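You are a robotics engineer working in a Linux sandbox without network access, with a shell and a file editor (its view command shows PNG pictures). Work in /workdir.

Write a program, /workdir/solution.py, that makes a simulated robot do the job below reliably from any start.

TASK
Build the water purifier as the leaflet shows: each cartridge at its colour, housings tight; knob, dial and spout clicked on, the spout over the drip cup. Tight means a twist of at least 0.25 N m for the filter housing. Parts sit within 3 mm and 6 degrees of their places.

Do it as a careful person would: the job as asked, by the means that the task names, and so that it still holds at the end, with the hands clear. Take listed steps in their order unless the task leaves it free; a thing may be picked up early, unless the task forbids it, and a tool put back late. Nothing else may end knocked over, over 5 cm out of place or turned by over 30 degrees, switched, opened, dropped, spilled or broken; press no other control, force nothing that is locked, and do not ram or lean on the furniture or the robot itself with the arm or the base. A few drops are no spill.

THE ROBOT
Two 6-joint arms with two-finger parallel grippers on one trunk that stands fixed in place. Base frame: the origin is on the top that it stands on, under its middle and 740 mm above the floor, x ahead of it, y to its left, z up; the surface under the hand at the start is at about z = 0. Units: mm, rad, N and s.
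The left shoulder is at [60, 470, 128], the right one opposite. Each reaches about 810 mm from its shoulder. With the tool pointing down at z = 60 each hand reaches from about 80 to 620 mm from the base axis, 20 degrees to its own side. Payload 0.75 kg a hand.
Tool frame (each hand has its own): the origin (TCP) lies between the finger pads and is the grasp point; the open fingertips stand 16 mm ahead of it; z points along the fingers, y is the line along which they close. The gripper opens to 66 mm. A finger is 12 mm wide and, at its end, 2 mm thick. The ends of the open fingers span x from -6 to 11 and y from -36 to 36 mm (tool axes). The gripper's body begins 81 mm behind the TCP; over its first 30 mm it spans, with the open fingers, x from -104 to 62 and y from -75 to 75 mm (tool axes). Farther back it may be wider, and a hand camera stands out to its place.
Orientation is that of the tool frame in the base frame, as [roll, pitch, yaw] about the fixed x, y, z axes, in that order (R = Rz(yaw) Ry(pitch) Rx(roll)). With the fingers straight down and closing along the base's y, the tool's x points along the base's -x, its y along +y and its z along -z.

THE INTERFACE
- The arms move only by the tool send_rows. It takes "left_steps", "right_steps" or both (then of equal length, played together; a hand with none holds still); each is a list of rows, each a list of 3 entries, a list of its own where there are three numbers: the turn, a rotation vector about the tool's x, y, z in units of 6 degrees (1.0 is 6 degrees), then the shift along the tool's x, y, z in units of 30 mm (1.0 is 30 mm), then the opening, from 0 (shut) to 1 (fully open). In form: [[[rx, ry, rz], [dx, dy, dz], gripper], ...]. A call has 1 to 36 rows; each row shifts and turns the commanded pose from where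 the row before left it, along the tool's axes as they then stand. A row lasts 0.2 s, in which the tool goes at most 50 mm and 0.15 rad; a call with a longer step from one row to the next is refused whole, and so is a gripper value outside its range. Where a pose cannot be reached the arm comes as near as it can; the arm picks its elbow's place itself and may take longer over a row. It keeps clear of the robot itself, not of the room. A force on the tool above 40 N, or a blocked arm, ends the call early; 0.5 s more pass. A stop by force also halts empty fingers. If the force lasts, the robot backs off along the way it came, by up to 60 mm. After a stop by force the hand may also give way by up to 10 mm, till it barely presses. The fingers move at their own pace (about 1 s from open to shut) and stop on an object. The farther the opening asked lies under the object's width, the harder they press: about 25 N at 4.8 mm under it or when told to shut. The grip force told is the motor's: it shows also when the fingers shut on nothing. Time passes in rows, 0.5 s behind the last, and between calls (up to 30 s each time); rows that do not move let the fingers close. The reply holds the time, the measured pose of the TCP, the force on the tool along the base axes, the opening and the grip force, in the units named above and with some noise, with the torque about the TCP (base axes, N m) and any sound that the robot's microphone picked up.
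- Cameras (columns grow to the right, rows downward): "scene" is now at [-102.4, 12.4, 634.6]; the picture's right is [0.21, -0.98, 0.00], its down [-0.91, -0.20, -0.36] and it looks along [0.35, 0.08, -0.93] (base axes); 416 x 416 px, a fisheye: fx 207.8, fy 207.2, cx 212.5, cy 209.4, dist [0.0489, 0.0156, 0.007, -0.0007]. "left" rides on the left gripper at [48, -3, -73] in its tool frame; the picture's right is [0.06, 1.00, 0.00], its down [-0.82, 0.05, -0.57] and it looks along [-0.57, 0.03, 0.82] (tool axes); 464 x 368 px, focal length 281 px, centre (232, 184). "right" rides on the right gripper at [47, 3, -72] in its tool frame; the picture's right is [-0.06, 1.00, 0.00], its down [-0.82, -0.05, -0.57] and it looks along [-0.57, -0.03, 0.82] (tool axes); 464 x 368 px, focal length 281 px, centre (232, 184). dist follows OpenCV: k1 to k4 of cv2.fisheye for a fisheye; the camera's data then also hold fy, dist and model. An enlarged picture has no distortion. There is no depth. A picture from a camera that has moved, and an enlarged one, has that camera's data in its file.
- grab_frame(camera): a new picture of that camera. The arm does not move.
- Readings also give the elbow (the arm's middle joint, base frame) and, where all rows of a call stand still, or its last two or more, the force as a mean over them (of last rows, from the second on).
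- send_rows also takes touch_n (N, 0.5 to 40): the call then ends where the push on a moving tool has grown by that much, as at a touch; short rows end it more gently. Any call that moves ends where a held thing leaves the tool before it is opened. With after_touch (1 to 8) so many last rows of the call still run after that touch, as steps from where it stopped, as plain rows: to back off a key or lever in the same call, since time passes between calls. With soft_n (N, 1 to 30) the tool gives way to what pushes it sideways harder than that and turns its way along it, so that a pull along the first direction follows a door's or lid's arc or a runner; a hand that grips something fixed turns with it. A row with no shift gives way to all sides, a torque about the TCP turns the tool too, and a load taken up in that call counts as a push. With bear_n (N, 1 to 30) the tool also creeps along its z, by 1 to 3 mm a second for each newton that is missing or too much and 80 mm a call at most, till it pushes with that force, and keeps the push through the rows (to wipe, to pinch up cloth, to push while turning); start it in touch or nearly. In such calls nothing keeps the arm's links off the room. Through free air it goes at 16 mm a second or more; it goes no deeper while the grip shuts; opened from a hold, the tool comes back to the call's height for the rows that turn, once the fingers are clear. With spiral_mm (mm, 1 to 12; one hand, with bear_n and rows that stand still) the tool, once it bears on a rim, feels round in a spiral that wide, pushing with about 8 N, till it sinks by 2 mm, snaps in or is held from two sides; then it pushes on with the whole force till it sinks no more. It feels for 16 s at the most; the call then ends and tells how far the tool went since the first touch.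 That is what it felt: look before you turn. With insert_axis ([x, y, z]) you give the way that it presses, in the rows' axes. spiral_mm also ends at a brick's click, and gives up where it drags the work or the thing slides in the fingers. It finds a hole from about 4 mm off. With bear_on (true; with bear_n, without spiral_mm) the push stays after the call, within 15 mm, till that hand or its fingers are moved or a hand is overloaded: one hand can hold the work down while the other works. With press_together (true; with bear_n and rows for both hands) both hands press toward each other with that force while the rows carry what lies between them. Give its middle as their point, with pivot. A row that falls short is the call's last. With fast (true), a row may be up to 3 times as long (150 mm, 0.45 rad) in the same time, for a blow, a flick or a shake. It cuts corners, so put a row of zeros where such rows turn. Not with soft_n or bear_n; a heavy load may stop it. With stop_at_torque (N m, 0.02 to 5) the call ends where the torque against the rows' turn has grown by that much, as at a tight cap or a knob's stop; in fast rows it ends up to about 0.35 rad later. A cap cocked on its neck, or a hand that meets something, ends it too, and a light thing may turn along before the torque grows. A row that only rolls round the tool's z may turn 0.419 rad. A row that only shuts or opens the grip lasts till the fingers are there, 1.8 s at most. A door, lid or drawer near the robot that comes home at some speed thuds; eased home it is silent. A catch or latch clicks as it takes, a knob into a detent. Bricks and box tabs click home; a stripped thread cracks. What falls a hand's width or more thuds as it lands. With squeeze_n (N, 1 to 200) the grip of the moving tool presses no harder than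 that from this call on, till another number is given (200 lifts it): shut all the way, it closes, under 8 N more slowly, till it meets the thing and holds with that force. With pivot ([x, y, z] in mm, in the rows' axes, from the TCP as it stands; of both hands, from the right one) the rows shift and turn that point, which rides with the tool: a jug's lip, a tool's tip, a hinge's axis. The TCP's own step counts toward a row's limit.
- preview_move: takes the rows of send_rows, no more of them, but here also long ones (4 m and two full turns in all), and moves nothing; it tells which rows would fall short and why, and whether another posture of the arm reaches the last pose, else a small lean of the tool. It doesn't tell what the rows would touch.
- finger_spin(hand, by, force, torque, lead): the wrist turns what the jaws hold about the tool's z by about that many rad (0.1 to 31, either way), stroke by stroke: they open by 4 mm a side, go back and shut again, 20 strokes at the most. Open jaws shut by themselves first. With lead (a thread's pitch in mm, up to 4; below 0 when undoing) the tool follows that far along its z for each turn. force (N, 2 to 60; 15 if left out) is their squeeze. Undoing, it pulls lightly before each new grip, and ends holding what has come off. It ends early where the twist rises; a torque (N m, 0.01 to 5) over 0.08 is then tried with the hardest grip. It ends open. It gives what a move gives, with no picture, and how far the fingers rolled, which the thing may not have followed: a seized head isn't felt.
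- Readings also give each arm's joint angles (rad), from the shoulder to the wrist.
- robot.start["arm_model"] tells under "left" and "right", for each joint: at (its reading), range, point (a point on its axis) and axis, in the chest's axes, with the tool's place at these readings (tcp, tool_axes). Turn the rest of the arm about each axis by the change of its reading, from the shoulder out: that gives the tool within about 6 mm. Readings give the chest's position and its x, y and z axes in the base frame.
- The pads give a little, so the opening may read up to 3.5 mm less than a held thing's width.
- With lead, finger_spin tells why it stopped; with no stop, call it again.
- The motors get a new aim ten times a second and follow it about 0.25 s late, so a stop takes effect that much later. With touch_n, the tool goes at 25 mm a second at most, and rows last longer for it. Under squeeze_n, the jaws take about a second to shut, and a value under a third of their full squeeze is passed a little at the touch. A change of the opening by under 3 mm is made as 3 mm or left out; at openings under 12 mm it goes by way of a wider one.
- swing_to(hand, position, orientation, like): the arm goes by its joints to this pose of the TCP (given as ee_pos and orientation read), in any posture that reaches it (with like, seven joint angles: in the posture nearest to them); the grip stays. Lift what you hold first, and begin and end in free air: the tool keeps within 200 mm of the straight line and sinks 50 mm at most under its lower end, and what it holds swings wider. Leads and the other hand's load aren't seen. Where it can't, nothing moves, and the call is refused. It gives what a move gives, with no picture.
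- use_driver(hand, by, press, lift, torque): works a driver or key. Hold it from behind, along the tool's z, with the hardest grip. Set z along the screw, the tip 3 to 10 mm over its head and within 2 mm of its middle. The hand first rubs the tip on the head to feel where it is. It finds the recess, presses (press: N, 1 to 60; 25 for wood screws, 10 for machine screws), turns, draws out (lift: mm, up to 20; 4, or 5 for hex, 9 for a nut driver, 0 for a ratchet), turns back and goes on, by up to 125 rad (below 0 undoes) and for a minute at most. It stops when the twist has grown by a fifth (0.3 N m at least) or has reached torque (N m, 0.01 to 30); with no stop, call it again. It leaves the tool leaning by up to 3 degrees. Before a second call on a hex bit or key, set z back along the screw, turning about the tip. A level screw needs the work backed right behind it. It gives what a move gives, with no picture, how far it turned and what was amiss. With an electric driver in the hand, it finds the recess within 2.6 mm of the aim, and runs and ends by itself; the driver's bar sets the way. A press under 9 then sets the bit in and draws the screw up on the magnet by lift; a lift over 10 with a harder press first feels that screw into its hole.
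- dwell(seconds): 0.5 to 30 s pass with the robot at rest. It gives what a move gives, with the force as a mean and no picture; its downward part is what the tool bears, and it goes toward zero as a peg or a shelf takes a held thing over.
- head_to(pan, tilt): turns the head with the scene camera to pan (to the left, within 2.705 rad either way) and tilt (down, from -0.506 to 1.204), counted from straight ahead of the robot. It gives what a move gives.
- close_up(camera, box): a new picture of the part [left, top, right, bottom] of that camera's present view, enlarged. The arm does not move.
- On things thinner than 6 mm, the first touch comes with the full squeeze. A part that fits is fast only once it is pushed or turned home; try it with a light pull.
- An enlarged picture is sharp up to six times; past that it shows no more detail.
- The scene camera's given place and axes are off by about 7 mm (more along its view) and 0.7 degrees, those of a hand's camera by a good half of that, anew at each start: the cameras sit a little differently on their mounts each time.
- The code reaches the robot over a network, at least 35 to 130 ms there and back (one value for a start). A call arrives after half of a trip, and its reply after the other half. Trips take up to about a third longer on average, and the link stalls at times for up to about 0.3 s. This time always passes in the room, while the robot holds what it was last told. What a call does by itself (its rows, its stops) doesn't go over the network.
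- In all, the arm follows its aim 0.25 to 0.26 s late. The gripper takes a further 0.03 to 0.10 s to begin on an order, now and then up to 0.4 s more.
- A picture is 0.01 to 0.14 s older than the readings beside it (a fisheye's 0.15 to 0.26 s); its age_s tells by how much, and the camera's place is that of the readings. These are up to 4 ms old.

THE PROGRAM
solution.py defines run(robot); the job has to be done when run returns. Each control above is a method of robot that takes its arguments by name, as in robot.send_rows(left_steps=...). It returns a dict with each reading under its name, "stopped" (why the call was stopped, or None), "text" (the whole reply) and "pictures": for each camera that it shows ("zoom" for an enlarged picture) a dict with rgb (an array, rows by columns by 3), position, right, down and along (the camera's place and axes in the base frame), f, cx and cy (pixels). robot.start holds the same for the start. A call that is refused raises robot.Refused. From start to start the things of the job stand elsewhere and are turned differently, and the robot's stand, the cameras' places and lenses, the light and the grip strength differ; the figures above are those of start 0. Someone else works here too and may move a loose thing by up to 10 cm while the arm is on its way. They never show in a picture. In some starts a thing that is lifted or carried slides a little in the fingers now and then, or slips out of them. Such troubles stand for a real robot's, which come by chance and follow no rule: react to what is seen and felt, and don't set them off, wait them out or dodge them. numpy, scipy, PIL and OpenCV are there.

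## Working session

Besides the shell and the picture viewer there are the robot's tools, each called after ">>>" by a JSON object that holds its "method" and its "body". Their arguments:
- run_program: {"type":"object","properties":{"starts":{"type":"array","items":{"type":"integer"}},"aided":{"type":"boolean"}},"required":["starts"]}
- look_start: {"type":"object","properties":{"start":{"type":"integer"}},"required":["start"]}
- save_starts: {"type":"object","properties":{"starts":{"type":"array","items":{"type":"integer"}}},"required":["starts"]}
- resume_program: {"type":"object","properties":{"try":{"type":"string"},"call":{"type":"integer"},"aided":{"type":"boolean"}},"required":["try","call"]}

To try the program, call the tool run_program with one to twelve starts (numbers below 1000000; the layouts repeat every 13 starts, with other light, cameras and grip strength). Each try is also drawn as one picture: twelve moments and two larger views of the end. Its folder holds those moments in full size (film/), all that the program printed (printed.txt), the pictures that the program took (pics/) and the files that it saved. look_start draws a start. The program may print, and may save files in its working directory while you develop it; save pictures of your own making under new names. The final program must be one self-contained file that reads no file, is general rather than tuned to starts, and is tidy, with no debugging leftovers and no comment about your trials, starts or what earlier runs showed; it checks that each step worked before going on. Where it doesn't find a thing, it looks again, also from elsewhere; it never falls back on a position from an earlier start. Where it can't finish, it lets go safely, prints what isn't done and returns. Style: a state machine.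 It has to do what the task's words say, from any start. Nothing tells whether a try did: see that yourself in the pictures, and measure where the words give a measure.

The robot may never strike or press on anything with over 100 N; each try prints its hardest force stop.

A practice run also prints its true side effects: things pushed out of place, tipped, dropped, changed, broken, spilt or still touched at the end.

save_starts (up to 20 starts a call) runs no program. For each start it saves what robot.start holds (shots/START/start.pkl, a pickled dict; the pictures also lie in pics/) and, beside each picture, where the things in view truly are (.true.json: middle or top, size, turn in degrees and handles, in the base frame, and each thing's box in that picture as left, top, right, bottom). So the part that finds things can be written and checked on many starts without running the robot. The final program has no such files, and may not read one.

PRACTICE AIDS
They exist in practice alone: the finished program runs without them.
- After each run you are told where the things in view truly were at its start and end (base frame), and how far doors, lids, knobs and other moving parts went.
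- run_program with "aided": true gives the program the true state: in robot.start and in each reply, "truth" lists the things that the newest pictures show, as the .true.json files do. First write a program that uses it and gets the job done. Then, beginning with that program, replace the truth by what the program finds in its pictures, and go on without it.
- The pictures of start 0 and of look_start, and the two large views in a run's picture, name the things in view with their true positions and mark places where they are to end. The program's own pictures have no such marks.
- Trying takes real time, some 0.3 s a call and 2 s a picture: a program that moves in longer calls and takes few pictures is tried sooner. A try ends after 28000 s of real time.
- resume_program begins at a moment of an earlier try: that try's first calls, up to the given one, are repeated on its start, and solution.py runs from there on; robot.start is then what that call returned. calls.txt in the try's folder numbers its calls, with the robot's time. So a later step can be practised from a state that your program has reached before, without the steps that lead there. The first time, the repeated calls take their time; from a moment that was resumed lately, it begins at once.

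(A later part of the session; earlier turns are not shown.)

```bash
cd /workdir/dev; wc -l src/*.py; cat src/10_geometry.py src/20_shapes.py
```

```text
  155 src/10_geometry.py
  346 src/20_shapes.py
  214 src/30_vision.py
  289 src/40_arm.py
  159 src/50_planning.py
  163 src/55_bench.py
  168 src/60_survey.py
  158 src/65_scan.py
  266 src/80_job.py
 1918 total
"""Builds the three-stage water purifier of the leaflet.

The program finds the parts with the head camera, calibrates both arms on the
purifier's base, and then runs a state machine over the leaflet's steps. Each
part is looked at again by the hand before it is taken, measured in the
fingers, brought over its place, felt home and checked.

Units are mm, rad and N. A pose is a 4 x 4 matrix in the robot's base frame.
"""
from dataclasses import dataclass, field
from functools import cache

import cv2
import numpy as np
from scipy.optimize import least_squares
from scipy.spatial.transform import Rotation
from scipy.stats import theilslopes

# ---------------------------------------------------------------- geometry

X_AXIS, Y_AXIS, UP = np.eye(3)
DEG = np.pi / 180


def unit(v):
    return v / np.maximum(np.linalg.norm(v, axis=-1, keepdims=True), 1e-9)


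def wrap(angle):
    return (angle + np.pi) % (2 * np.pi) - np.pi


def angle_between(a, b):
    return np.arccos(np.clip(np.sum(unit(a) * unit(b), axis=-1), -1, 1))


def turn(axis, angle):
    """Rotation matrices about coordinate axis 0, 1 or 2."""
    angle = np.asarray(angle, float)
    i, j = (axis + 1) % 3, (axis + 2) % 3
    m = np.zeros(angle.shape + (3, 3))
    m[..., axis, axis] = 1
    m[..., i, i] = m[..., j, j] = np.cos(angle)
    m[..., j, i] = np.sin(angle)
    m[..., i, j] = -m[..., j, i]
    return m


def rotation(vector):
    return Rotation.from_rotvec(vector).as_matrix()


def rotation_vector(matrix):
    return Rotation.from_matrix(matrix).as_rotvec()


def swing(a, b):
    """The smallest rotation that takes direction a to direction b."""
    return rotation(unit(np.cross(a, b)) * angle_between(a, b))


def pose_of(axes=np.eye(3), place=(0, 0, 0)):
    axes, place = np.asarray(axes, float), np.asarray(place, float)
    pose = np.zeros(np.broadcast_shapes(axes.shape[:-2], place.shape[:-1]) + (4, 4))
    pose[..., :3, :3], pose[..., :3, 3], pose[..., 3, 3] = axes, place, 1
    return pose


def inverse(pose):
    axes = np.swapaxes(pose[..., :3, :3], -1, -2)
    return pose_of(axes, -(axes @ pose[..., :3, 3:])[..., 0])


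def carry(pose, points):
    """Points of a pose's own frame in the outer frame."""
    return np.asarray(points, float) @ pose[:3, :3].T + pose[:3, 3]


def shifted(pose, by):
    return pose_of(pose[..., :3, :3], pose[..., :3, 3] + by)


def nudged(pose, step):
    """The pose turned about its own origin by step[:3] and shifted by step[3:], in outer axes."""
    step = np.asarray(step, float)
    return pose_of(rotation(step[..., :3]) @ pose[:3, :3], pose[:3, 3] + step[..., 3:])


def step_between(a, b):
    """The step that nudges pose a onto pose b."""
    return np.r_[rotation_vector(b[:3, :3] @ a[:3, :3].T), b[:3, 3] - a[:3, 3]]


def heading(pose):
    return np.arctan2(pose[1, 0], pose[0, 0])


def grid(*axes):
    return np.stack(np.meshgrid(*axes, indexing="ij"), -1).reshape(-1, len(axes))


def span(half, step):
    count = int(half / step)
    return np.arange(-count, count + 1) * step


@dataclass
class Solid:
    """A cylinder (radius, half height) or a box (three half sizes) about a pose."""
    pose: np.ndarray
    half: tuple

    def placed(self, pose):
        return Solid(pose @ self.pose, self.half)

    def distance(self, points):
        p = np.abs((points - self.pose[:3, 3]) @ self.pose[:3, :3])
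        if len(self.half) == 2:
            p = np.stack([np.hypot(p[..., 0], p[..., 1]), p[..., 2]], -1)
        d = p - self.half
        return np.linalg.norm(np.maximum(d, 0), axis=-1) + np.minimum(d.max(-1), 0)

    def hides(self, points, eye, margin):
        """Whether the lines of sight from the eye to the points pass through the solid."""
        back = inverse(self.pose)
        p = carry(back, points)
        d = carry(back, eye) - p
        d[np.abs(d) < 1e-9] = 1e-9
        half = np.add(self.half, margin)
        flat = slice(2, 3) if len(half) == 2 else slice(0, 3)
        limit = half[-1:] if len(half) == 2 else half
        a, b = (-limit - p[:, flat]) / d[:, flat], (limit - p[:, flat]) / d[:, flat]
        enter, leave = np.minimum(a, b).max(1), np.maximum(a, b).min(1)
        if len(half) == 2:
            dd = (d[:, :2] ** 2).sum(1)
            middle = -(p[:, :2] * d[:, :2]).sum(1) / dd
            chord = middle ** 2 - ((p[:, :2] ** 2).sum(1) - half[0] ** 2) / dd
            root = np.sqrt(np.maximum(chord, 0))
            enter, leave = np.maximum(enter, middle - root), np.minimum(leave, middle + root)
        return (np.maximum(enter, 0) < leave) & (leave < 1)


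def cylinder(radius, low, high, at=(0, 0)):
    return Solid(pose_of(place=(*at, (low + high) / 2)), (radius, (high - low) / 2))


def box(low, high):
    return Solid(pose_of(place=np.add(low, high) / 2), tuple(np.subtract(high, low) / 2))


def rod(start, end, radius):
    along = np.subtract(end, start)
    return Solid(pose_of(swing(UP, along), np.add(start, end) / 2), (radius, np.linalg.norm(along) / 2))


# ------------------------------------------------------------------ shapes
# A shape tells the edges that an eye sees of it, as rows of
# (x, y, z, direction along the edge, direction out of the edge's dark side, weight, kind).

ANY_EDGE, DARK_INSIDE, DARK_LINE = 0, 1, 2


def edge_rows(points, along, out=0.0, weight=1.0, kind=ANY_EDGE):
    rows = np.zeros((len(points), 11))
    rows[:, :3], rows[:, 3:6], rows[:, 6:9], rows[:, 9], rows[:, 10] = points, along, out, weight, kind
    return rows


def line_edge(start, end, pitch, **looks):
    along = np.subtract(end, start)
    count = max(2, int(np.linalg.norm(along) / pitch))
    share = (np.arange(count)[:, None] + 0.5) / count
    return edge_rows(np.add(start, share * along), unit(along), **looks)


def sides(half):
    """Of a rectangle's sides: the outward and the lengthwise direction, the distance and the half length."""
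    return [(sign * out, along, reach, length) for sign in (-1, 1)
            for out, along, reach, length in ((X_AXIS, Y_AXIS, *half), (Y_AXIS, X_AXIS, *half[::-1]))]


class Lathe:
    """A turned shape. Its profile (radius, height, how plainly that corner shows) runs
    outward along the bottom, up the outside and inward over the top. Its colour is
    sampled on a cylinder within it (radius, lowest and highest point)."""
    round = True

    def __init__(self, profile, kind=ANY_EDGE, pitch=2.5, within=(0, 0, 0)):
        self.profile = np.array(profile, float)
        self.kind, self.pitch = kind, pitch
        corners = self.profile[:, :2]
        self.radius, self.height = corners.max(0)
        self.centre, self.size = UP * self.height / 2, np.hypot(2 * self.radius, self.height)
        run = np.roll(corners, -1, 0) - corners
        self.normals = unit(np.stack([run[:, 1], -run[:, 0]], 1))
        self.solids = [cylinder(self.radius, 0, self.height)]
        angles = np.arange(34) * 2.4
        self.samples = np.c_[within[0] * np.cos(angles), within[0] * np.sin(angles), np.linspace(*within[1:], 34)]
        section = np.zeros((int(self.height * 8) + 16, int(self.radius * 8) + 16), np.uint8)
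        cv2.fillPoly(section, [np.round(corners * 8 + (0, 8)).astype(np.int32)], 1)
        self.section = cv2.erode(section, np.ones((5, 5), np.uint8))

    def hidden(self, points, eye):
        steps = np.geomspace(0.7, 2 * self.radius + self.height, 28)[:, None, None]
        p = points + steps * unit(eye - points)
        row = np.clip(p[..., 2] * 8 + 8.5, 0, self.section.shape[0] - 1).astype(int)
        column = np.clip(np.hypot(p[..., 0], p[..., 1]) * 8 + 0.5, 0, self.section.shape[1] - 1).astype(int)
        return self.section[row, column].any(0)

    def edges(self, eye):
        rows = []
        away, bearing = np.hypot(eye[0], eye[1]), np.arctan2(eye[1], eye[0])
        for i, (r, z, plain) in enumerate(self.profile):
            before, after = self.normals[i - 1], self.normals[i]
            if r > 0 and plain >= 0:
                a = np.linspace(0, 2 * np.pi, max(12, int(2 * np.pi * r / self.pitch)), endpoint=False)
                out = np.stack([np.cos(a), np.sin(a), 0 * a], 1)
                sight = np.stack([out @ eye - r, np.full(len(a), eye[2] - z)], 1)
                faces = (sight @ before > 0).astype(int) + (sight @ after > 0)
                convex = before[0] * after[1] - before[1] * after[0] > 0
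                outline = (faces == 1) & convex
                weight = np.where(outline, 1.0, plain * (faces == 2))
                outer = outline & (r >= self.radius - 2)
                circle = edge_rows(r * out + z * UP, np.cross(UP, out), out, weight, self.kind * outer)
                rows.append(circle[weight > 0])
            r2, z2 = self.profile[(i + 1) % len(self.profile), :2]
            if after[0] > 0.9 and z2 - z > self.pitch:
                reach = (r - after[1] * (eye[2] - z) / after[0]) / max(away, 1e-6)
                for side in (-1, 1) if abs(reach) < 1 else ():
                    a = bearing + side * np.arccos(reach)
                    out = np.array([np.cos(a), np.sin(a), 0])
                    rows.append(line_edge(r * out + z * UP, r2 * out + z2 * UP, self.pitch, out=out,
                                          kind=self.kind * (r >= self.radius - 2)))
        rows = np.concatenate(rows)
        return rows[~self.hidden(rows[:, :3], eye)]


class ClearLathe(Lathe):
    """A clear turned shape on an opaque nut, whose edges show through it."""

    def __init__(self, profile, nut, within):
        super().__init__(profile, within=within)
        self.nut = nut
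        self.solids = [cylinder(self.profile[3, 0], 0, self.height)] + nut.solids

    def edges(self, eye):
        rows = super().edges(eye)
        rows[rows[:, 2] >= self.height - 3, 9] *= 0.3
        return np.concatenate([rows[rows[:, 2] > self.nut.height + 1], self.nut.edges(eye)])


DECK = 26.0
HEAD = Lathe([(0, 0, 0), (22.6, 0, 0), (23.5, 14.7, 0), (7.3, 14.7, 0), (7.3, 27.8, 0.2), (5.3, 30, 0.3), (0, 30, 0)],
             DARK_INSIDE)
POST = Lathe([(0, 0, 0), (9, 0, 0), (9, 2, 0), (4, 2, 0), (4, 11.8, 0.2), (0, 11.8, 0)], DARK_INSIDE, 1.5)
STUB = Lathe([(0, 0, 0), (8.7, 0, 0), (8.7, 10.3, 0.2), (6, 10.3, 0), (6, 25, 0.2), (0, 25, 0)], DARK_INSIDE, 1.5)
SEAT = Lathe([(27.7, 0, -1), (30, 0, -1), (30, 5, 0.3), (28, 5, 0.3)], pitch=5)


class PurifierBase:
    """The base: x runs along it toward the spout, y toward the heads, and z = 0 is the table."""
    round = False
    half = (162.0, 75.0)
    heads = [np.array([x, 35.0, DECK]) for x in (-115.0, -31.0, 53.0)]
    labels = [np.array([x, -8.0, DECK]) for x in (-115.0, -31.0, 53.0)]
    dial_post = np.array([-115.0, -43.0, DECK])
    knob_post = np.array([49.0, -43.0, DECK])
    stub = np.array([127.0, 35.0, DECK])
    seat = np.array([122.0, -34.0, DECK])

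    def __init__(self):
        self.features = [(HEAD, at) for at in self.heads] + [
            (POST, self.dial_post), (POST, self.knob_post), (STUB, self.stub), (SEAT, self.seat)]
        self.bosses = [cylinder(23.4, DECK, DECK + 15, at[:2]) for at in self.heads]
        self.bosses += [cylinder(7.3, DECK, DECK + 30, at[:2]) for at in self.heads]
        self.bosses += [cylinder(8, DECK, DECK + 25, self.stub[:2])]
        self.bosses += [cylinder(4.5, DECK, DECK + 12, at[:2]) for at in (self.dial_post, self.knob_post)]
        self.solids = [box((-162, -75, 0), (162, 75, DECK)), cylinder(30, 0, DECK + 5, self.seat[:2])] + self.bosses

    def edges(self, eye):
        rows = []
        for i, middle in enumerate(self.labels):
            half, kind = ((32.3, 7.35), DARK_LINE) if i == 0 else ((32.8, 7.85), DARK_INSIDE)
            for out, along, reach, length in sides(half):
                at = middle + out * reach
                rows.append(line_edge(at - along * (length - 1.5), at + along * (length - 1.5), 2.5,
                                      out=out, kind=kind))
        for out, along, reach, length in sides((160.7, 74.4)):
            if eye @ out < reach - 5:
                at = out * reach + UP * (DECK - 1.8)
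                rows.append(line_edge(at - along * (length - 10), at + along * (length - 10), 7,
                                      out=-out, weight=0.3, kind=DARK_INSIDE))
        rows = np.concatenate(rows)
        for boss in self.bosses:
            rows = rows[~boss.hides(rows[:, :3], eye, 1.0)]
        rows = [rows]
        for shape, at in self.features:
            rows.append(shape.edges(eye - at))
            rows[-1][:, :3] += at
        return np.concatenate(rows)


class Slab:
    """A square-edged block that lies on z = 0."""
    round = False

    def __init__(self, half_length, half_width, height, pitch=2.5):
        self.half, self.height, self.pitch = (half_length, half_width), height, pitch
        self.solids = [box((-half_length, -half_width, 0), (half_length, half_width, height))]
        self.centre, self.radius = UP * height / 2, half_width
        self.samples = grid(np.linspace(4 - half_length, half_length - 4, 9),
                            np.linspace(4 - half_width, half_width - 4, 4), [height])

    def edges(self, eye):
        rows = []
        for out, along, reach, length in sides(self.half):
            ends = [out * reach + sign * along * length for sign in (-1, 1)]
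            facing = eye @ out > reach
            rows.append(line_edge(*(ends + UP * self.height), self.pitch, weight=0.5 if facing else 1.0))
            if facing:
                rows.append(line_edge(*ends, self.pitch, weight=0.5))
        return np.concatenate(rows)


class SwanNeck:
    """The spout: a socket about z, and a tube that rises from it, arches along x and points down again."""
    round = False

    def __init__(self, socket, tube, top, reach, bends, mouth):
        self.socket, self.tube, self.reach = socket, tube, reach
        self.radius, self.height = reach / 2 + socket.radius, top + tube
        self.centre, self.size = np.array([reach / 2, 0, top / 2]), np.hypot(2 * self.radius, self.height)
        arc = np.linspace(0, np.pi / 2, 9)
        corner = np.stack([1 - np.cos(arc), 0 * arc, np.sin(arc) - 1], 1)
        line = np.vstack([(0, 0, socket.height), corner * bends[0] + (0, 0, top),
                          corner[::-1] * (-bends[1], 0, bends[1]) + (reach, 0, top), (reach, 0, mouth)])
        run = np.r_[0, np.cumsum(np.linalg.norm(np.diff(line, axis=0), axis=1))]
        self.middle = np.stack([np.interp(np.linspace(0, run[-1], 90), run, c) for c in line.T], 1)
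        self.samples = np.vstack([socket.samples[::4], self.middle[::3]])
        self.solids = socket.solids + [rod(line[a], line[b], tube + 1) for a, b in
                                       ((0, 1), (1, 5), (5, 9), (9, 10), (10, 14), (14, 18), (18, 19))]

    def edges(self, eye):
        along = unit(np.gradient(self.middle, axis=0))
        out = np.cross(along, unit(eye - self.middle))
        plain = np.linalg.norm(out, axis=1) > 0.3
        rows = [edge_rows(self.middle + side * self.tube * unit(out), along)[plain] for side in (-1, 1)]
        rows = np.concatenate(rows + [self.socket.edges(eye)])
        sight = unit(eye - rows[:, :3])[:, None]
        gap = self.middle - rows[:, None, :3]
        ahead = (gap * sight).sum(-1)
        behind_tube = (ahead > 2) & ((gap ** 2).sum(-1) - ahead ** 2 < (self.tube - 0.6) ** 2)
        return rows[~behind_tube.any(1)]


class About:
    """A shape whose frame is shifted to another of its points."""
    round = False

    def __init__(self, shape, point):
        self.shape, self.point = shape, point

    def edges(self, eye):
        rows = self.shape.edges(eye + self.point)
        rows[:, :3] -= self.point
        return rows


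class Fingers:
    """Both fingers at an opening, in the tool's frame."""
    round = False
    tip_near, tip_far = np.array([8.4, 0.25, 16.0]), np.array([-2.05, 0.2, 16.0])
    outer_near, inner_far = np.array([13.4, 12.5, -10.0]), np.array([-15.2, 3.9, -20.0])

    def __init__(self, opening):
        self.opening = opening

    def corners(self, points, side):
        return (np.array(points, float) + Y_AXIS * self.opening / 2) * (1, side, 1)

    def edges(self, eye):
        rows = []
        for side in (-1, 1):
            a, b, c, d = self.corners([self.outer_near, self.tip_near, self.tip_far, self.inner_far], side)
            inward = -side * Y_AXIS
            rows += [line_edge(a, b + 0.1 * (a - b), 1.0, out=X_AXIS, kind=DARK_INSIDE),
                     line_edge(b + 0.1 * (c - b), c + 0.1 * (b - c), 0.7, out=inward, kind=DARK_INSIDE),
                     line_edge(c + 0.05 * (d - c), d, 1.3, out=inward, kind=DARK_INSIDE)]
        return np.concatenate(rows)

    def hulls(self):
        root = [(24, 2, -42), (24, 23, -42), (-24, 2, -42), (-24, 23, -42), (26, 3, -52), (26, 24, -52),
                (-26, 3, -52), (-26, 24, -52)]
        tip = [self.tip_near, self.tip_far, self.tip_near + 1.5 * Y_AXIS, self.outer_near, self.inner_far]
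        return [self.corners(root + tip, side) for side in (-1, 1)]


RING = Lathe([(24.8, 0, 0), (28.7, 0, 0), (29.5, 0.8, 0), (29.5, 4.2, 0), (28.7, 5, 0), (24.8, 5, 0), (24, 4.2, 0),
              (24, 0.8, 0)], DARK_INSIDE, within=(26.8, 2.5, 2.5))
CARTRIDGE = Lathe([(7.6, 0, 0.5), (19.3, 0, 0), (19.9, 1, 0), (19.8, 94.7, 0.7), (7.6, 94.7, 1)], within=(15, 4, 91))
NUT = Lathe([(24.1, 0, 0.7), (29.5, 0, 0.7), (29.5, 14.2, 0.7), (24.1, 14.2, 1)])
HOUSING = ClearLathe([(24.1, 0, 0), (29.5, 0, 0), (29.5, 14.2, 0), (27.2, 14.2, 0), (26.8, 110, 0.2), (25, 113, 0),
                      (0, 113, 0), (0, 110, 0), (24.1, 110, -1)], NUT, within=(20, 35, 106))
DIAL = Lathe([(0, 0, 0), (19.7, 0, 0), (19.7, 12.4, 0.3), (18.5, 14, 0.3), (0, 14, 0)], pitch=2, within=(16, 4, 12))
KNOB = Lathe([(0, 0, 0), (14.6, 0, 0), (14.6, 18.3, 0.3), (13.5, 20, 0.3), (0, 20, 0)], pitch=1.7, within=(11, 4, 17))
CUP = Lathe([(0, 0, 0), (26, 0, 0), (27, 1, 0), (27, 22, 1), (24.1, 22, 1), (24.1, 17, 0.3), (20.9, 17, 0.5),
             (20.9, 5, 0.3), (0, 5, 0)], within=(21, 3, 14))
GRILLE = Lathe([(0, 0, 0), (22, 0, 0), (23.5, 1.5, 0), (23.5, 9, 0.7), (0, 9, 0)], within=(20.5, 7, 9))
COLLAR = Lathe([(9.5, 0, 0), (18, 0, 0), (18, 8, 0.5), (16, 10, 0.5), (9.5, 10, 1)], pitch=1.7, within=(13.5, 8, 10))
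SOCKET = Lathe([(0, 0, 0), (11, 0, 0), (11, 29, 0.5), (10.4, 30.2, 0.5), (5, 30.2, -1), (0, 30.2, 0)], pitch=2,
               within=(7, 4, 27))
SPOUT = SwanNeck(SOCKET, tube=4.85, top=120.0, reach=68.0, bends=(37.0, 21.0), mouth=74.0)
RING_BOARD = Slab(125, 30.5, 7, pitch=5)
PEG_BLOCK = Slab(32, 28, 10)
SPOUT_ON_PEG = pose_of(turn(1, 3.5 * DEG), (-13.5, 0, 12))
RIBS = 14.0  # the height at which the rings lie on their board
RING_BOARD.solids.append(box((-125, -16, 0), (125, 16, RIBS - 1)))
BASE = PurifierBase()


# ------------------------------------------------------------------- parts

@dataclass(frozen=True)
class Hold:
    """A way to take a part."""
    height: float      # over its foot, where the pads meet its axis
    past: float = 0.0  # how far the fingertips reach beyond that point
    cost: float = 0.0
    sides: int = 1     # from how many sides, evenly spread


@dataclass(frozen=True, eq=False)
class Kind:
    """A kind of part: how it is held and how it goes on."""
    shape: object
    width: float  # between the fingers
    holds: tuple
    rest: float   # height of its foot over the deck when it is home
    entry: float  # how far above that it first meets what it goes on
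    drop: float = 0.0  # how far over its rest it is let go
    wall: float = 0.0  # radius at which it is taken by its wall
    clicks: bool = False


SEAL = Kind(RING, 5.5, (Hold(1.5),), rest=0, entry=16, drop=14, wall=27)
FILTER = Kind(CARTRIDGE, 40, (Hold(80, 8), Hold(60, 8, 0.3)), rest=16, entry=14)
BOWL = Kind(HOUSING, 54, (Hold(95, 8), Hold(65, 8, 0.3)), rest=5, entry=106, drop=10)
MONTH_DIAL = Kind(DIAL, 39.5, (Hold(3),), rest=3, entry=9, clicks=True)
FLOW_KNOB = Kind(KNOB, 29.5, (Hold(6),), rest=3, entry=9, clicks=True)
DRIP_CUP = Kind(CUP, 54, (Hold(9),), rest=0, entry=5)
DRIP_GRILLE = Kind(GRILLE, 47, (Hold(4.5),), rest=16, entry=6)
SPOUT_COLLAR = Kind(COLLAR, 36, (Hold(2),), rest=0, entry=25)
SWAN_NECK = Kind(SPOUT, 10, (Hold(88, 13, 0, 2), Hold(52, 11, 0.4, 24), Hold(52, 5, 0.8, 24)), rest=10.3, entry=15,
                 clicks=True)

# Colours, as the ranges of lightness and of blueness against the table.
WHITE = (0.33, 2.0), (-0.25, 0.12)
PALE = (0.1, 2.0), (-0.2, 0.1)
GREY = (-0.9, -0.1), (-0.08, 0.12)
BLACK = (-4.0, -0.55), (-0.8, 0.25)
BLUE = (-0.8, 0.5), (0.6, 3.0)
CLEAR = (-0.45, 0.25), (0.08, 0.45)
ORANGE = (-0.8, 0.5), (-4.0, -1.25)
WOOD = (-0.9, 0.3), (-1.25, -0.45)
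CHROME = (-1.5, 2.0), (-0.45, -0.025)


@dataclass(eq=False)
class Part:
    name: str
    kind: Kind
    colour: tuple
    seat: np.ndarray         # where it belongs, in the frame of the purifier's base
    pose: np.ndarray = None  # where it is, if that is known
    home: bool = False
    tumbled: bool = False    # whether it may have fallen
    turned: float = 0.0      # how far it has been screwed on
    tries: int = 0

    @property
    def solids(self):
        return [solid.placed(self.pose) for solid in self.kind.shape.solids]

    @property
    def middle(self):
        return carry(self.pose, self.kind.shape.centre)


def leaflet_steps():
    """The parts in the leaflet's order."""
    steps = [(f"sealing ring {i + 1}", SEAL, BLACK, at) for i, at in enumerate(BASE.heads)]
    steps += [(f"{name} cartridge", FILTER, colour, at)
              for name, colour, at in zip(("sediment", "carbon", "membrane"), (WHITE, BLACK, BLUE), BASE.heads)]
    steps += [(f"filter housing {i + 1}", BOWL, CLEAR, BASE.heads[i]) for i in (1, 0, 2)]
    steps += [("month dial", MONTH_DIAL, ORANGE, BASE.dial_post), ("flow knob", FLOW_KNOB, BLUE, BASE.knob_post),
              ("drip cup", DRIP_CUP, GREY, BASE.seat), ("drip grille", DRIP_GRILLE, PALE, BASE.seat),
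              ("spout collar", SPOUT_COLLAR, CHROME, BASE.stub), ("spout", SWAN_NECK, CHROME, BASE.stub)]
    return [Part(name, kind, colour, pose_of(turn(2, -92 * DEG), at + UP * kind.rest))
            for name, kind, colour, at in steps]
```

```bash
cd /workdir/dev; cat src/30_vision.py
```

```text
# ------------------------------------------------------------------ vision

def look_up(image, pixels):
    """Bilinear samples of an image at pixel positions of any shape."""
    flat = (pixels.reshape(-1, 2) - 0.5).astype(np.float32)
    padded = np.resize(flat, (-(-len(flat) // 1024), 1024, 2)) if len(flat) else np.zeros((1, 1, 2), np.float32)
    values = cv2.remap(image, padded, None, cv2.INTER_LINEAR, borderMode=cv2.BORDER_CONSTANT)
    return values.reshape((-1,) + image.shape[2:])[:len(flat)].reshape(pixels.shape[:-1] + image.shape[2:])


def blurred(image, sigma):
    return cv2.GaussianBlur(image, (0, 0), sigma)


class View:
    """A pinhole picture, the pose of its camera and a mask of the pixels that show the room."""

    def __init__(self, rgb, f, centre, pose, free=None):
        self.rgb = np.asarray(rgb, np.float32)
        self.f, self.centre, self.pose = f, np.array(centre, float), pose
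        self.free = np.ones(self.rgb.shape[:2], np.float32) if free is None else free
        self.free[:3], self.free[-3:], self.free[:, :3], self.free[:, -3:] = 0, 0, 0, 0
        self.cache = {}

    @property
    def eye(self):
        return self.pose[:3, 3]

    def project(self, points):
        c = (points - self.eye) @ self.pose[:3, :3]
        depth = np.maximum(c[..., 2], 1.0)
        return self.centre + self.f * c[..., :2] / depth[..., None], depth

    def rays(self, pixels):
        flat = (pixels - self.centre) / self.f
        return np.concatenate([flat, np.ones_like(flat[..., :1])], -1) @ self.pose[:3, :3].T

    def shows(self, points):
        return look_up(self.free, self.project(points)[0]) > 0.99

    def cover(self, points, margin):
        """Masks the outline of the points out."""
        pixels = np.clip(self.project(points)[0], -2e4, 2e4)
        hull = cv2.convexHull(pixels.astype(np.int32))
        cv2.fillConvexPoly(self.free, hull, 0)
        cv2.polylines(self.free, [hull], True, 0, 2 * int(margin) + 1)
        self.cache = {}

    def slopes(self, sigma):
        """Per pixel: the colour gradient's energy, its doubled direction (two values),
        the brightness gradient (two values), the brightness, and the energy of mere grain."""
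        if sigma not in self.cache:
            soft = blurred(self.rgb, sigma)
            gx, gy = (cv2.Sobel(soft, -1, 1 - i, i, scale=1 / 8) for i in (0, 1))
            xx, yy, xy = (gx * gx).mean(2), (gy * gy).mean(2), (gx * gy).mean(2)
            grain = 5 * np.percentile((xx + yy)[self.free > 0][::7], 35) + (0.35 / sigma) ** 2
            self.cache[sigma] = (np.dstack([xx + yy, xx - yy, 2 * xy]) * self.free[..., None],
                                 np.dstack([gx.mean(2), gy.mean(2), soft.mean(2)]), grain)
        return self.cache[sigma]

    def directions(self, sigma):
        """Per pixel, whatever the contrast: the edge's doubled and its signed direction."""
        if (sigma, 0) not in self.cache:
            energy, bright, grain = self.slopes(sigma)
            scale = energy[..., :1] + grain
            self.cache[sigma, 0] = np.dstack([energy[..., 1:] / scale,
                                              bright[..., :2] / np.sqrt(scale) * self.free[..., None]])
        return self.cache[sigma, 0]


def in_picture(view, poses, edges):
    """Pixels, depths and unit normals (out of the dark side) of a shape's edges at one or more poses."""
    relative = inverse(view.pose) @ poses
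    axes = np.swapaxes(relative[..., :3, :3], -1, -2).astype(np.float32)
    points = edges[:, :3].astype(np.float32) @ axes + relative[..., None, :3, 3].astype(np.float32)
    depth = np.maximum(points[..., 2:], 1.0)
    flat = points[..., :2] / depth
    along, out = (edges[:, i:i + 3].astype(np.float32) @ axes for i in (3, 6))
    along, out = along[..., :2] - flat * along[..., 2:], out[..., :2] - flat * out[..., 2:]
    normal = unit(np.stack([along[..., 1], -along[..., 0]], -1))
    normal *= np.where((normal * out).sum(-1, keepdims=True) < 0, -1, 1)
    return view.centre + view.f * flat, depth[..., 0], normal


def doubled(normal):
    return np.stack([normal[..., 0] ** 2 - normal[..., 1] ** 2, 2 * normal[..., 0] * normal[..., 1]], -1)


def agreement(view, shape, poses, sigma, count):
    """How well the picture's edges run along the shape's, for many poses at once (at most 1)."""
    poses = poses.copy()
    eyes = np.einsum("nji,nj->ni", poses[:, :3, :3], view.eye - poses[:, :3, 3])
    if shape.round:
        poses[:, :3, :3] = poses[:, :3, :3] @ turn(2, np.arctan2(eyes[:, 1], eyes[:, 0]))
        eyes = np.stack([np.hypot(eyes[:, 0], eyes[:, 1]), 0 * eyes[:, 0], eyes[:, 2]], 1)
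    keys = np.round(unit(eyes) * 5).astype(int) @ (1, 16, 256)
    scores = np.zeros(len(poses))
    for key in np.unique(keys):
        members = np.flatnonzero(keys == key)
        edges = shape.edges(eyes[members].mean(0))
        edges = edges[edges[:, 10] != DARK_LINE]
        shares = np.cumsum(edges[:, 9]) / edges[:, 9].sum()
        edges = edges[np.searchsorted(shares, (np.arange(count) + 0.5) / count)]
        for some in np.array_split(members, 1 + len(members) * count // 200000):
            pixels, _, normal = in_picture(view, poses[some], edges)
            found = look_up(view.directions(sigma), pixels)
            score = (found[..., :2] * doubled(normal)).sum(-1)
            wrong_way = (edges[:, 10] == DARK_INSIDE) & ((found[..., 2:] * normal).sum(-1) < 0)
            scores[some] = np.where(wrong_way, 0, np.maximum(score, -0.2)).mean(1)
    return scores


def best_poses(view, shape, poses, sigma, wanted, apart):
    """The few poses out of many that agree best with the picture, each unlike the better ones."""
    if len(poses) > 3000:
        rough = agreement(view, shape, poses, sigma, 20)
        poses = poses[np.argsort(-rough)[:max(3000, len(poses) // 25)]]
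    if not len(poses):
        return []
    poses = poses[np.argsort(-agreement(view, shape, poses, sigma, 100))]
    marks = poses[:, :3, 3:] + poses[:, :3, :3] @ np.diag([0.0 if shape.round else 60.0, 0.0, 60.0])
    chosen, left = [], np.ones(len(poses), bool)
    while left.any() and len(chosen) < wanted:
        i = np.argmax(left)
        chosen.append(poses[i])
        left &= np.linalg.norm(marks - marks[i], axis=1).max(1) > apart
    return chosen


@dataclass
class Fit:
    """A shape's pose, the share of its visible edges that were found there, the share of its
    edges that is visible, and the information matrix of a step from that pose."""
    pose: np.ndarray
    found: float = 0.0
    visible: float = 0.0
    information: np.ndarray = field(default_factory=lambda: np.zeros((6, 6)))


def edge_candidates(view, edges, pixels, normal, reach):
    """For each edge point: the offsets (px) along its normal of the best few edges, and their strengths."""
    energy, bright, grain = view.slopes(1.0)
    step = 0.5 if reach < 8 else 1.0
    offsets = span(reach + 1, step)
    line = pixels[:, None] + offsets[:, None] * normal[:, None]
    found, shade = look_up(energy, line), look_up(bright, line)
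    aligned = (found[..., 1:] * doubled(normal)[:, None]).sum(-1)
    height = np.sqrt(np.maximum(found[..., 0] + aligned, 0) / 2)
    strength = np.maximum(aligned, 0) / (found[..., 0] + grain)
    rising = (shade[..., :2] * normal[:, None]).sum(-1) > 0
    strength[(edges[:, 10:] == DARK_INSIDE) & ~rising] = 0
    thin = edges[:, 10] == DARK_LINE
    height[thin] = -shade[thin, :, 2]
    k = int(2 / step)
    dip = np.roll(shade[thin, :, 2], k, 1) + np.roll(shade[thin, :, 2], -k, 1) - 2 * shade[thin, :, 2]
    strength[thin] = np.maximum(dip, 0) ** 2 / (dip ** 2 + 16 * grain)
    before, here, after = height[:, :-2], height[:, 1:-1], height[:, 2:]
    places = offsets[1:-1] + step * 0.5 * (after - before) / np.maximum(2 * here - before - after, 1e-6)
    strength = (strength[:, 1:-1] * ((here > before) & (here >= after))) ** 2
    contrast = np.where(thin[:, None], 1.0, here) * (strength > 0)
    strength *= (contrast / np.maximum(contrast.max(1, keepdims=True), 1e-6)) ** 0.3
    best = np.argsort(-strength, 1)[:, :5]
    strength = np.take_along_axis(strength, best, 1)
    return np.take_along_axis(places, best, 1) * (strength > 0), strength


def fit_shape(views, shape, pose, spread, reach, blockers=(), expected=None, axes=np.eye(3)):
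    """Moves a shape till its edges lie on those of the pictures.

    spread: how far it may turn (three angles) and shift (three lengths) from the expected pose,
    about and along the given axes. reach: how far off its edges may be at first, in mm."""
    expected = pose if expected is None else expected
    both = np.kron(np.eye(2), axes)
    prior = both @ np.diag(1 / np.square(spread)) @ both.T
    result = Fit(pose)
    for reach in [reach * 0.55 ** i for i in range(int(np.log(max(reach, 0.6) / 0.6) / 0.6) + 1)] + [0.0]:
        measured, total = [], 0.0
        for view in views:
            edges = shape.edges(carry(inverse(pose), view.eye))
            total += edges[:, 9].sum()
            edges = edges[view.shows(carry(pose, edges[:, :3]))]
            for solid in blockers:
                edges = edges[~solid.hides(carry(pose, edges[:, :3]), view.eye, 1.5)]
            if len(edges) < 6:
                continue
            pixels, depth, normal = in_picture(view, pose, edges)
            scale = view.f / np.median(depth)
            width = np.clip(reach * scale / 2, max(0.8, 0.15 * scale), 25)
            places, strength = edge_candidates(view, edges, pixels, normal, 2.5 * width)
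            measured.append((view, edges, pixels, normal, places, strength, width, np.hypot(1.0, 0.2 * scale)))
        if not measured:
            return Fit(pose)
        for _ in range(4):
            information, pull, found, visible = np.zeros((6, 6)), np.zeros(6), 0.0, 0.0
            for view, edges, pixels, normal, places, strength, width, noise in measured:
                points = carry(pose, edges[:, :3])
                now, depth = view.project(points)
                misses = places - ((now - pixels) * normal).sum(1, keepdims=True)
                belief = strength * np.exp(-0.5 * (misses / width) ** 2)
                sure = belief.sum(1) / (belief.sum(1) + 0.15)
                miss = (belief * misses).sum(1) / (belief.sum(1) + 1e-9)
                lean = -((now - view.centre) * normal).sum(1, keepdims=True)
                slope = np.hstack([normal * view.f, lean]) / depth[:, None] @ view.pose[:3, :3].T
                jacobian = np.hstack([np.cross(points - pose[:3, 3], slope), slope])
                weighted = jacobian.T * (edges[:, 9] * sure / max(noise, width / 2) ** 2)
                information += weighted @ jacobian
                pull += weighted @ miss
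                found += edges[:, 9] @ np.minimum(belief.max(1) / 0.5, 1)
                visible += edges[:, 9].sum()
            pose = nudged(pose, np.linalg.solve(information + prior, pull + prior @ step_between(pose, expected)))
        result = Fit(pose, found / visible, visible / total, information)
    return result
```

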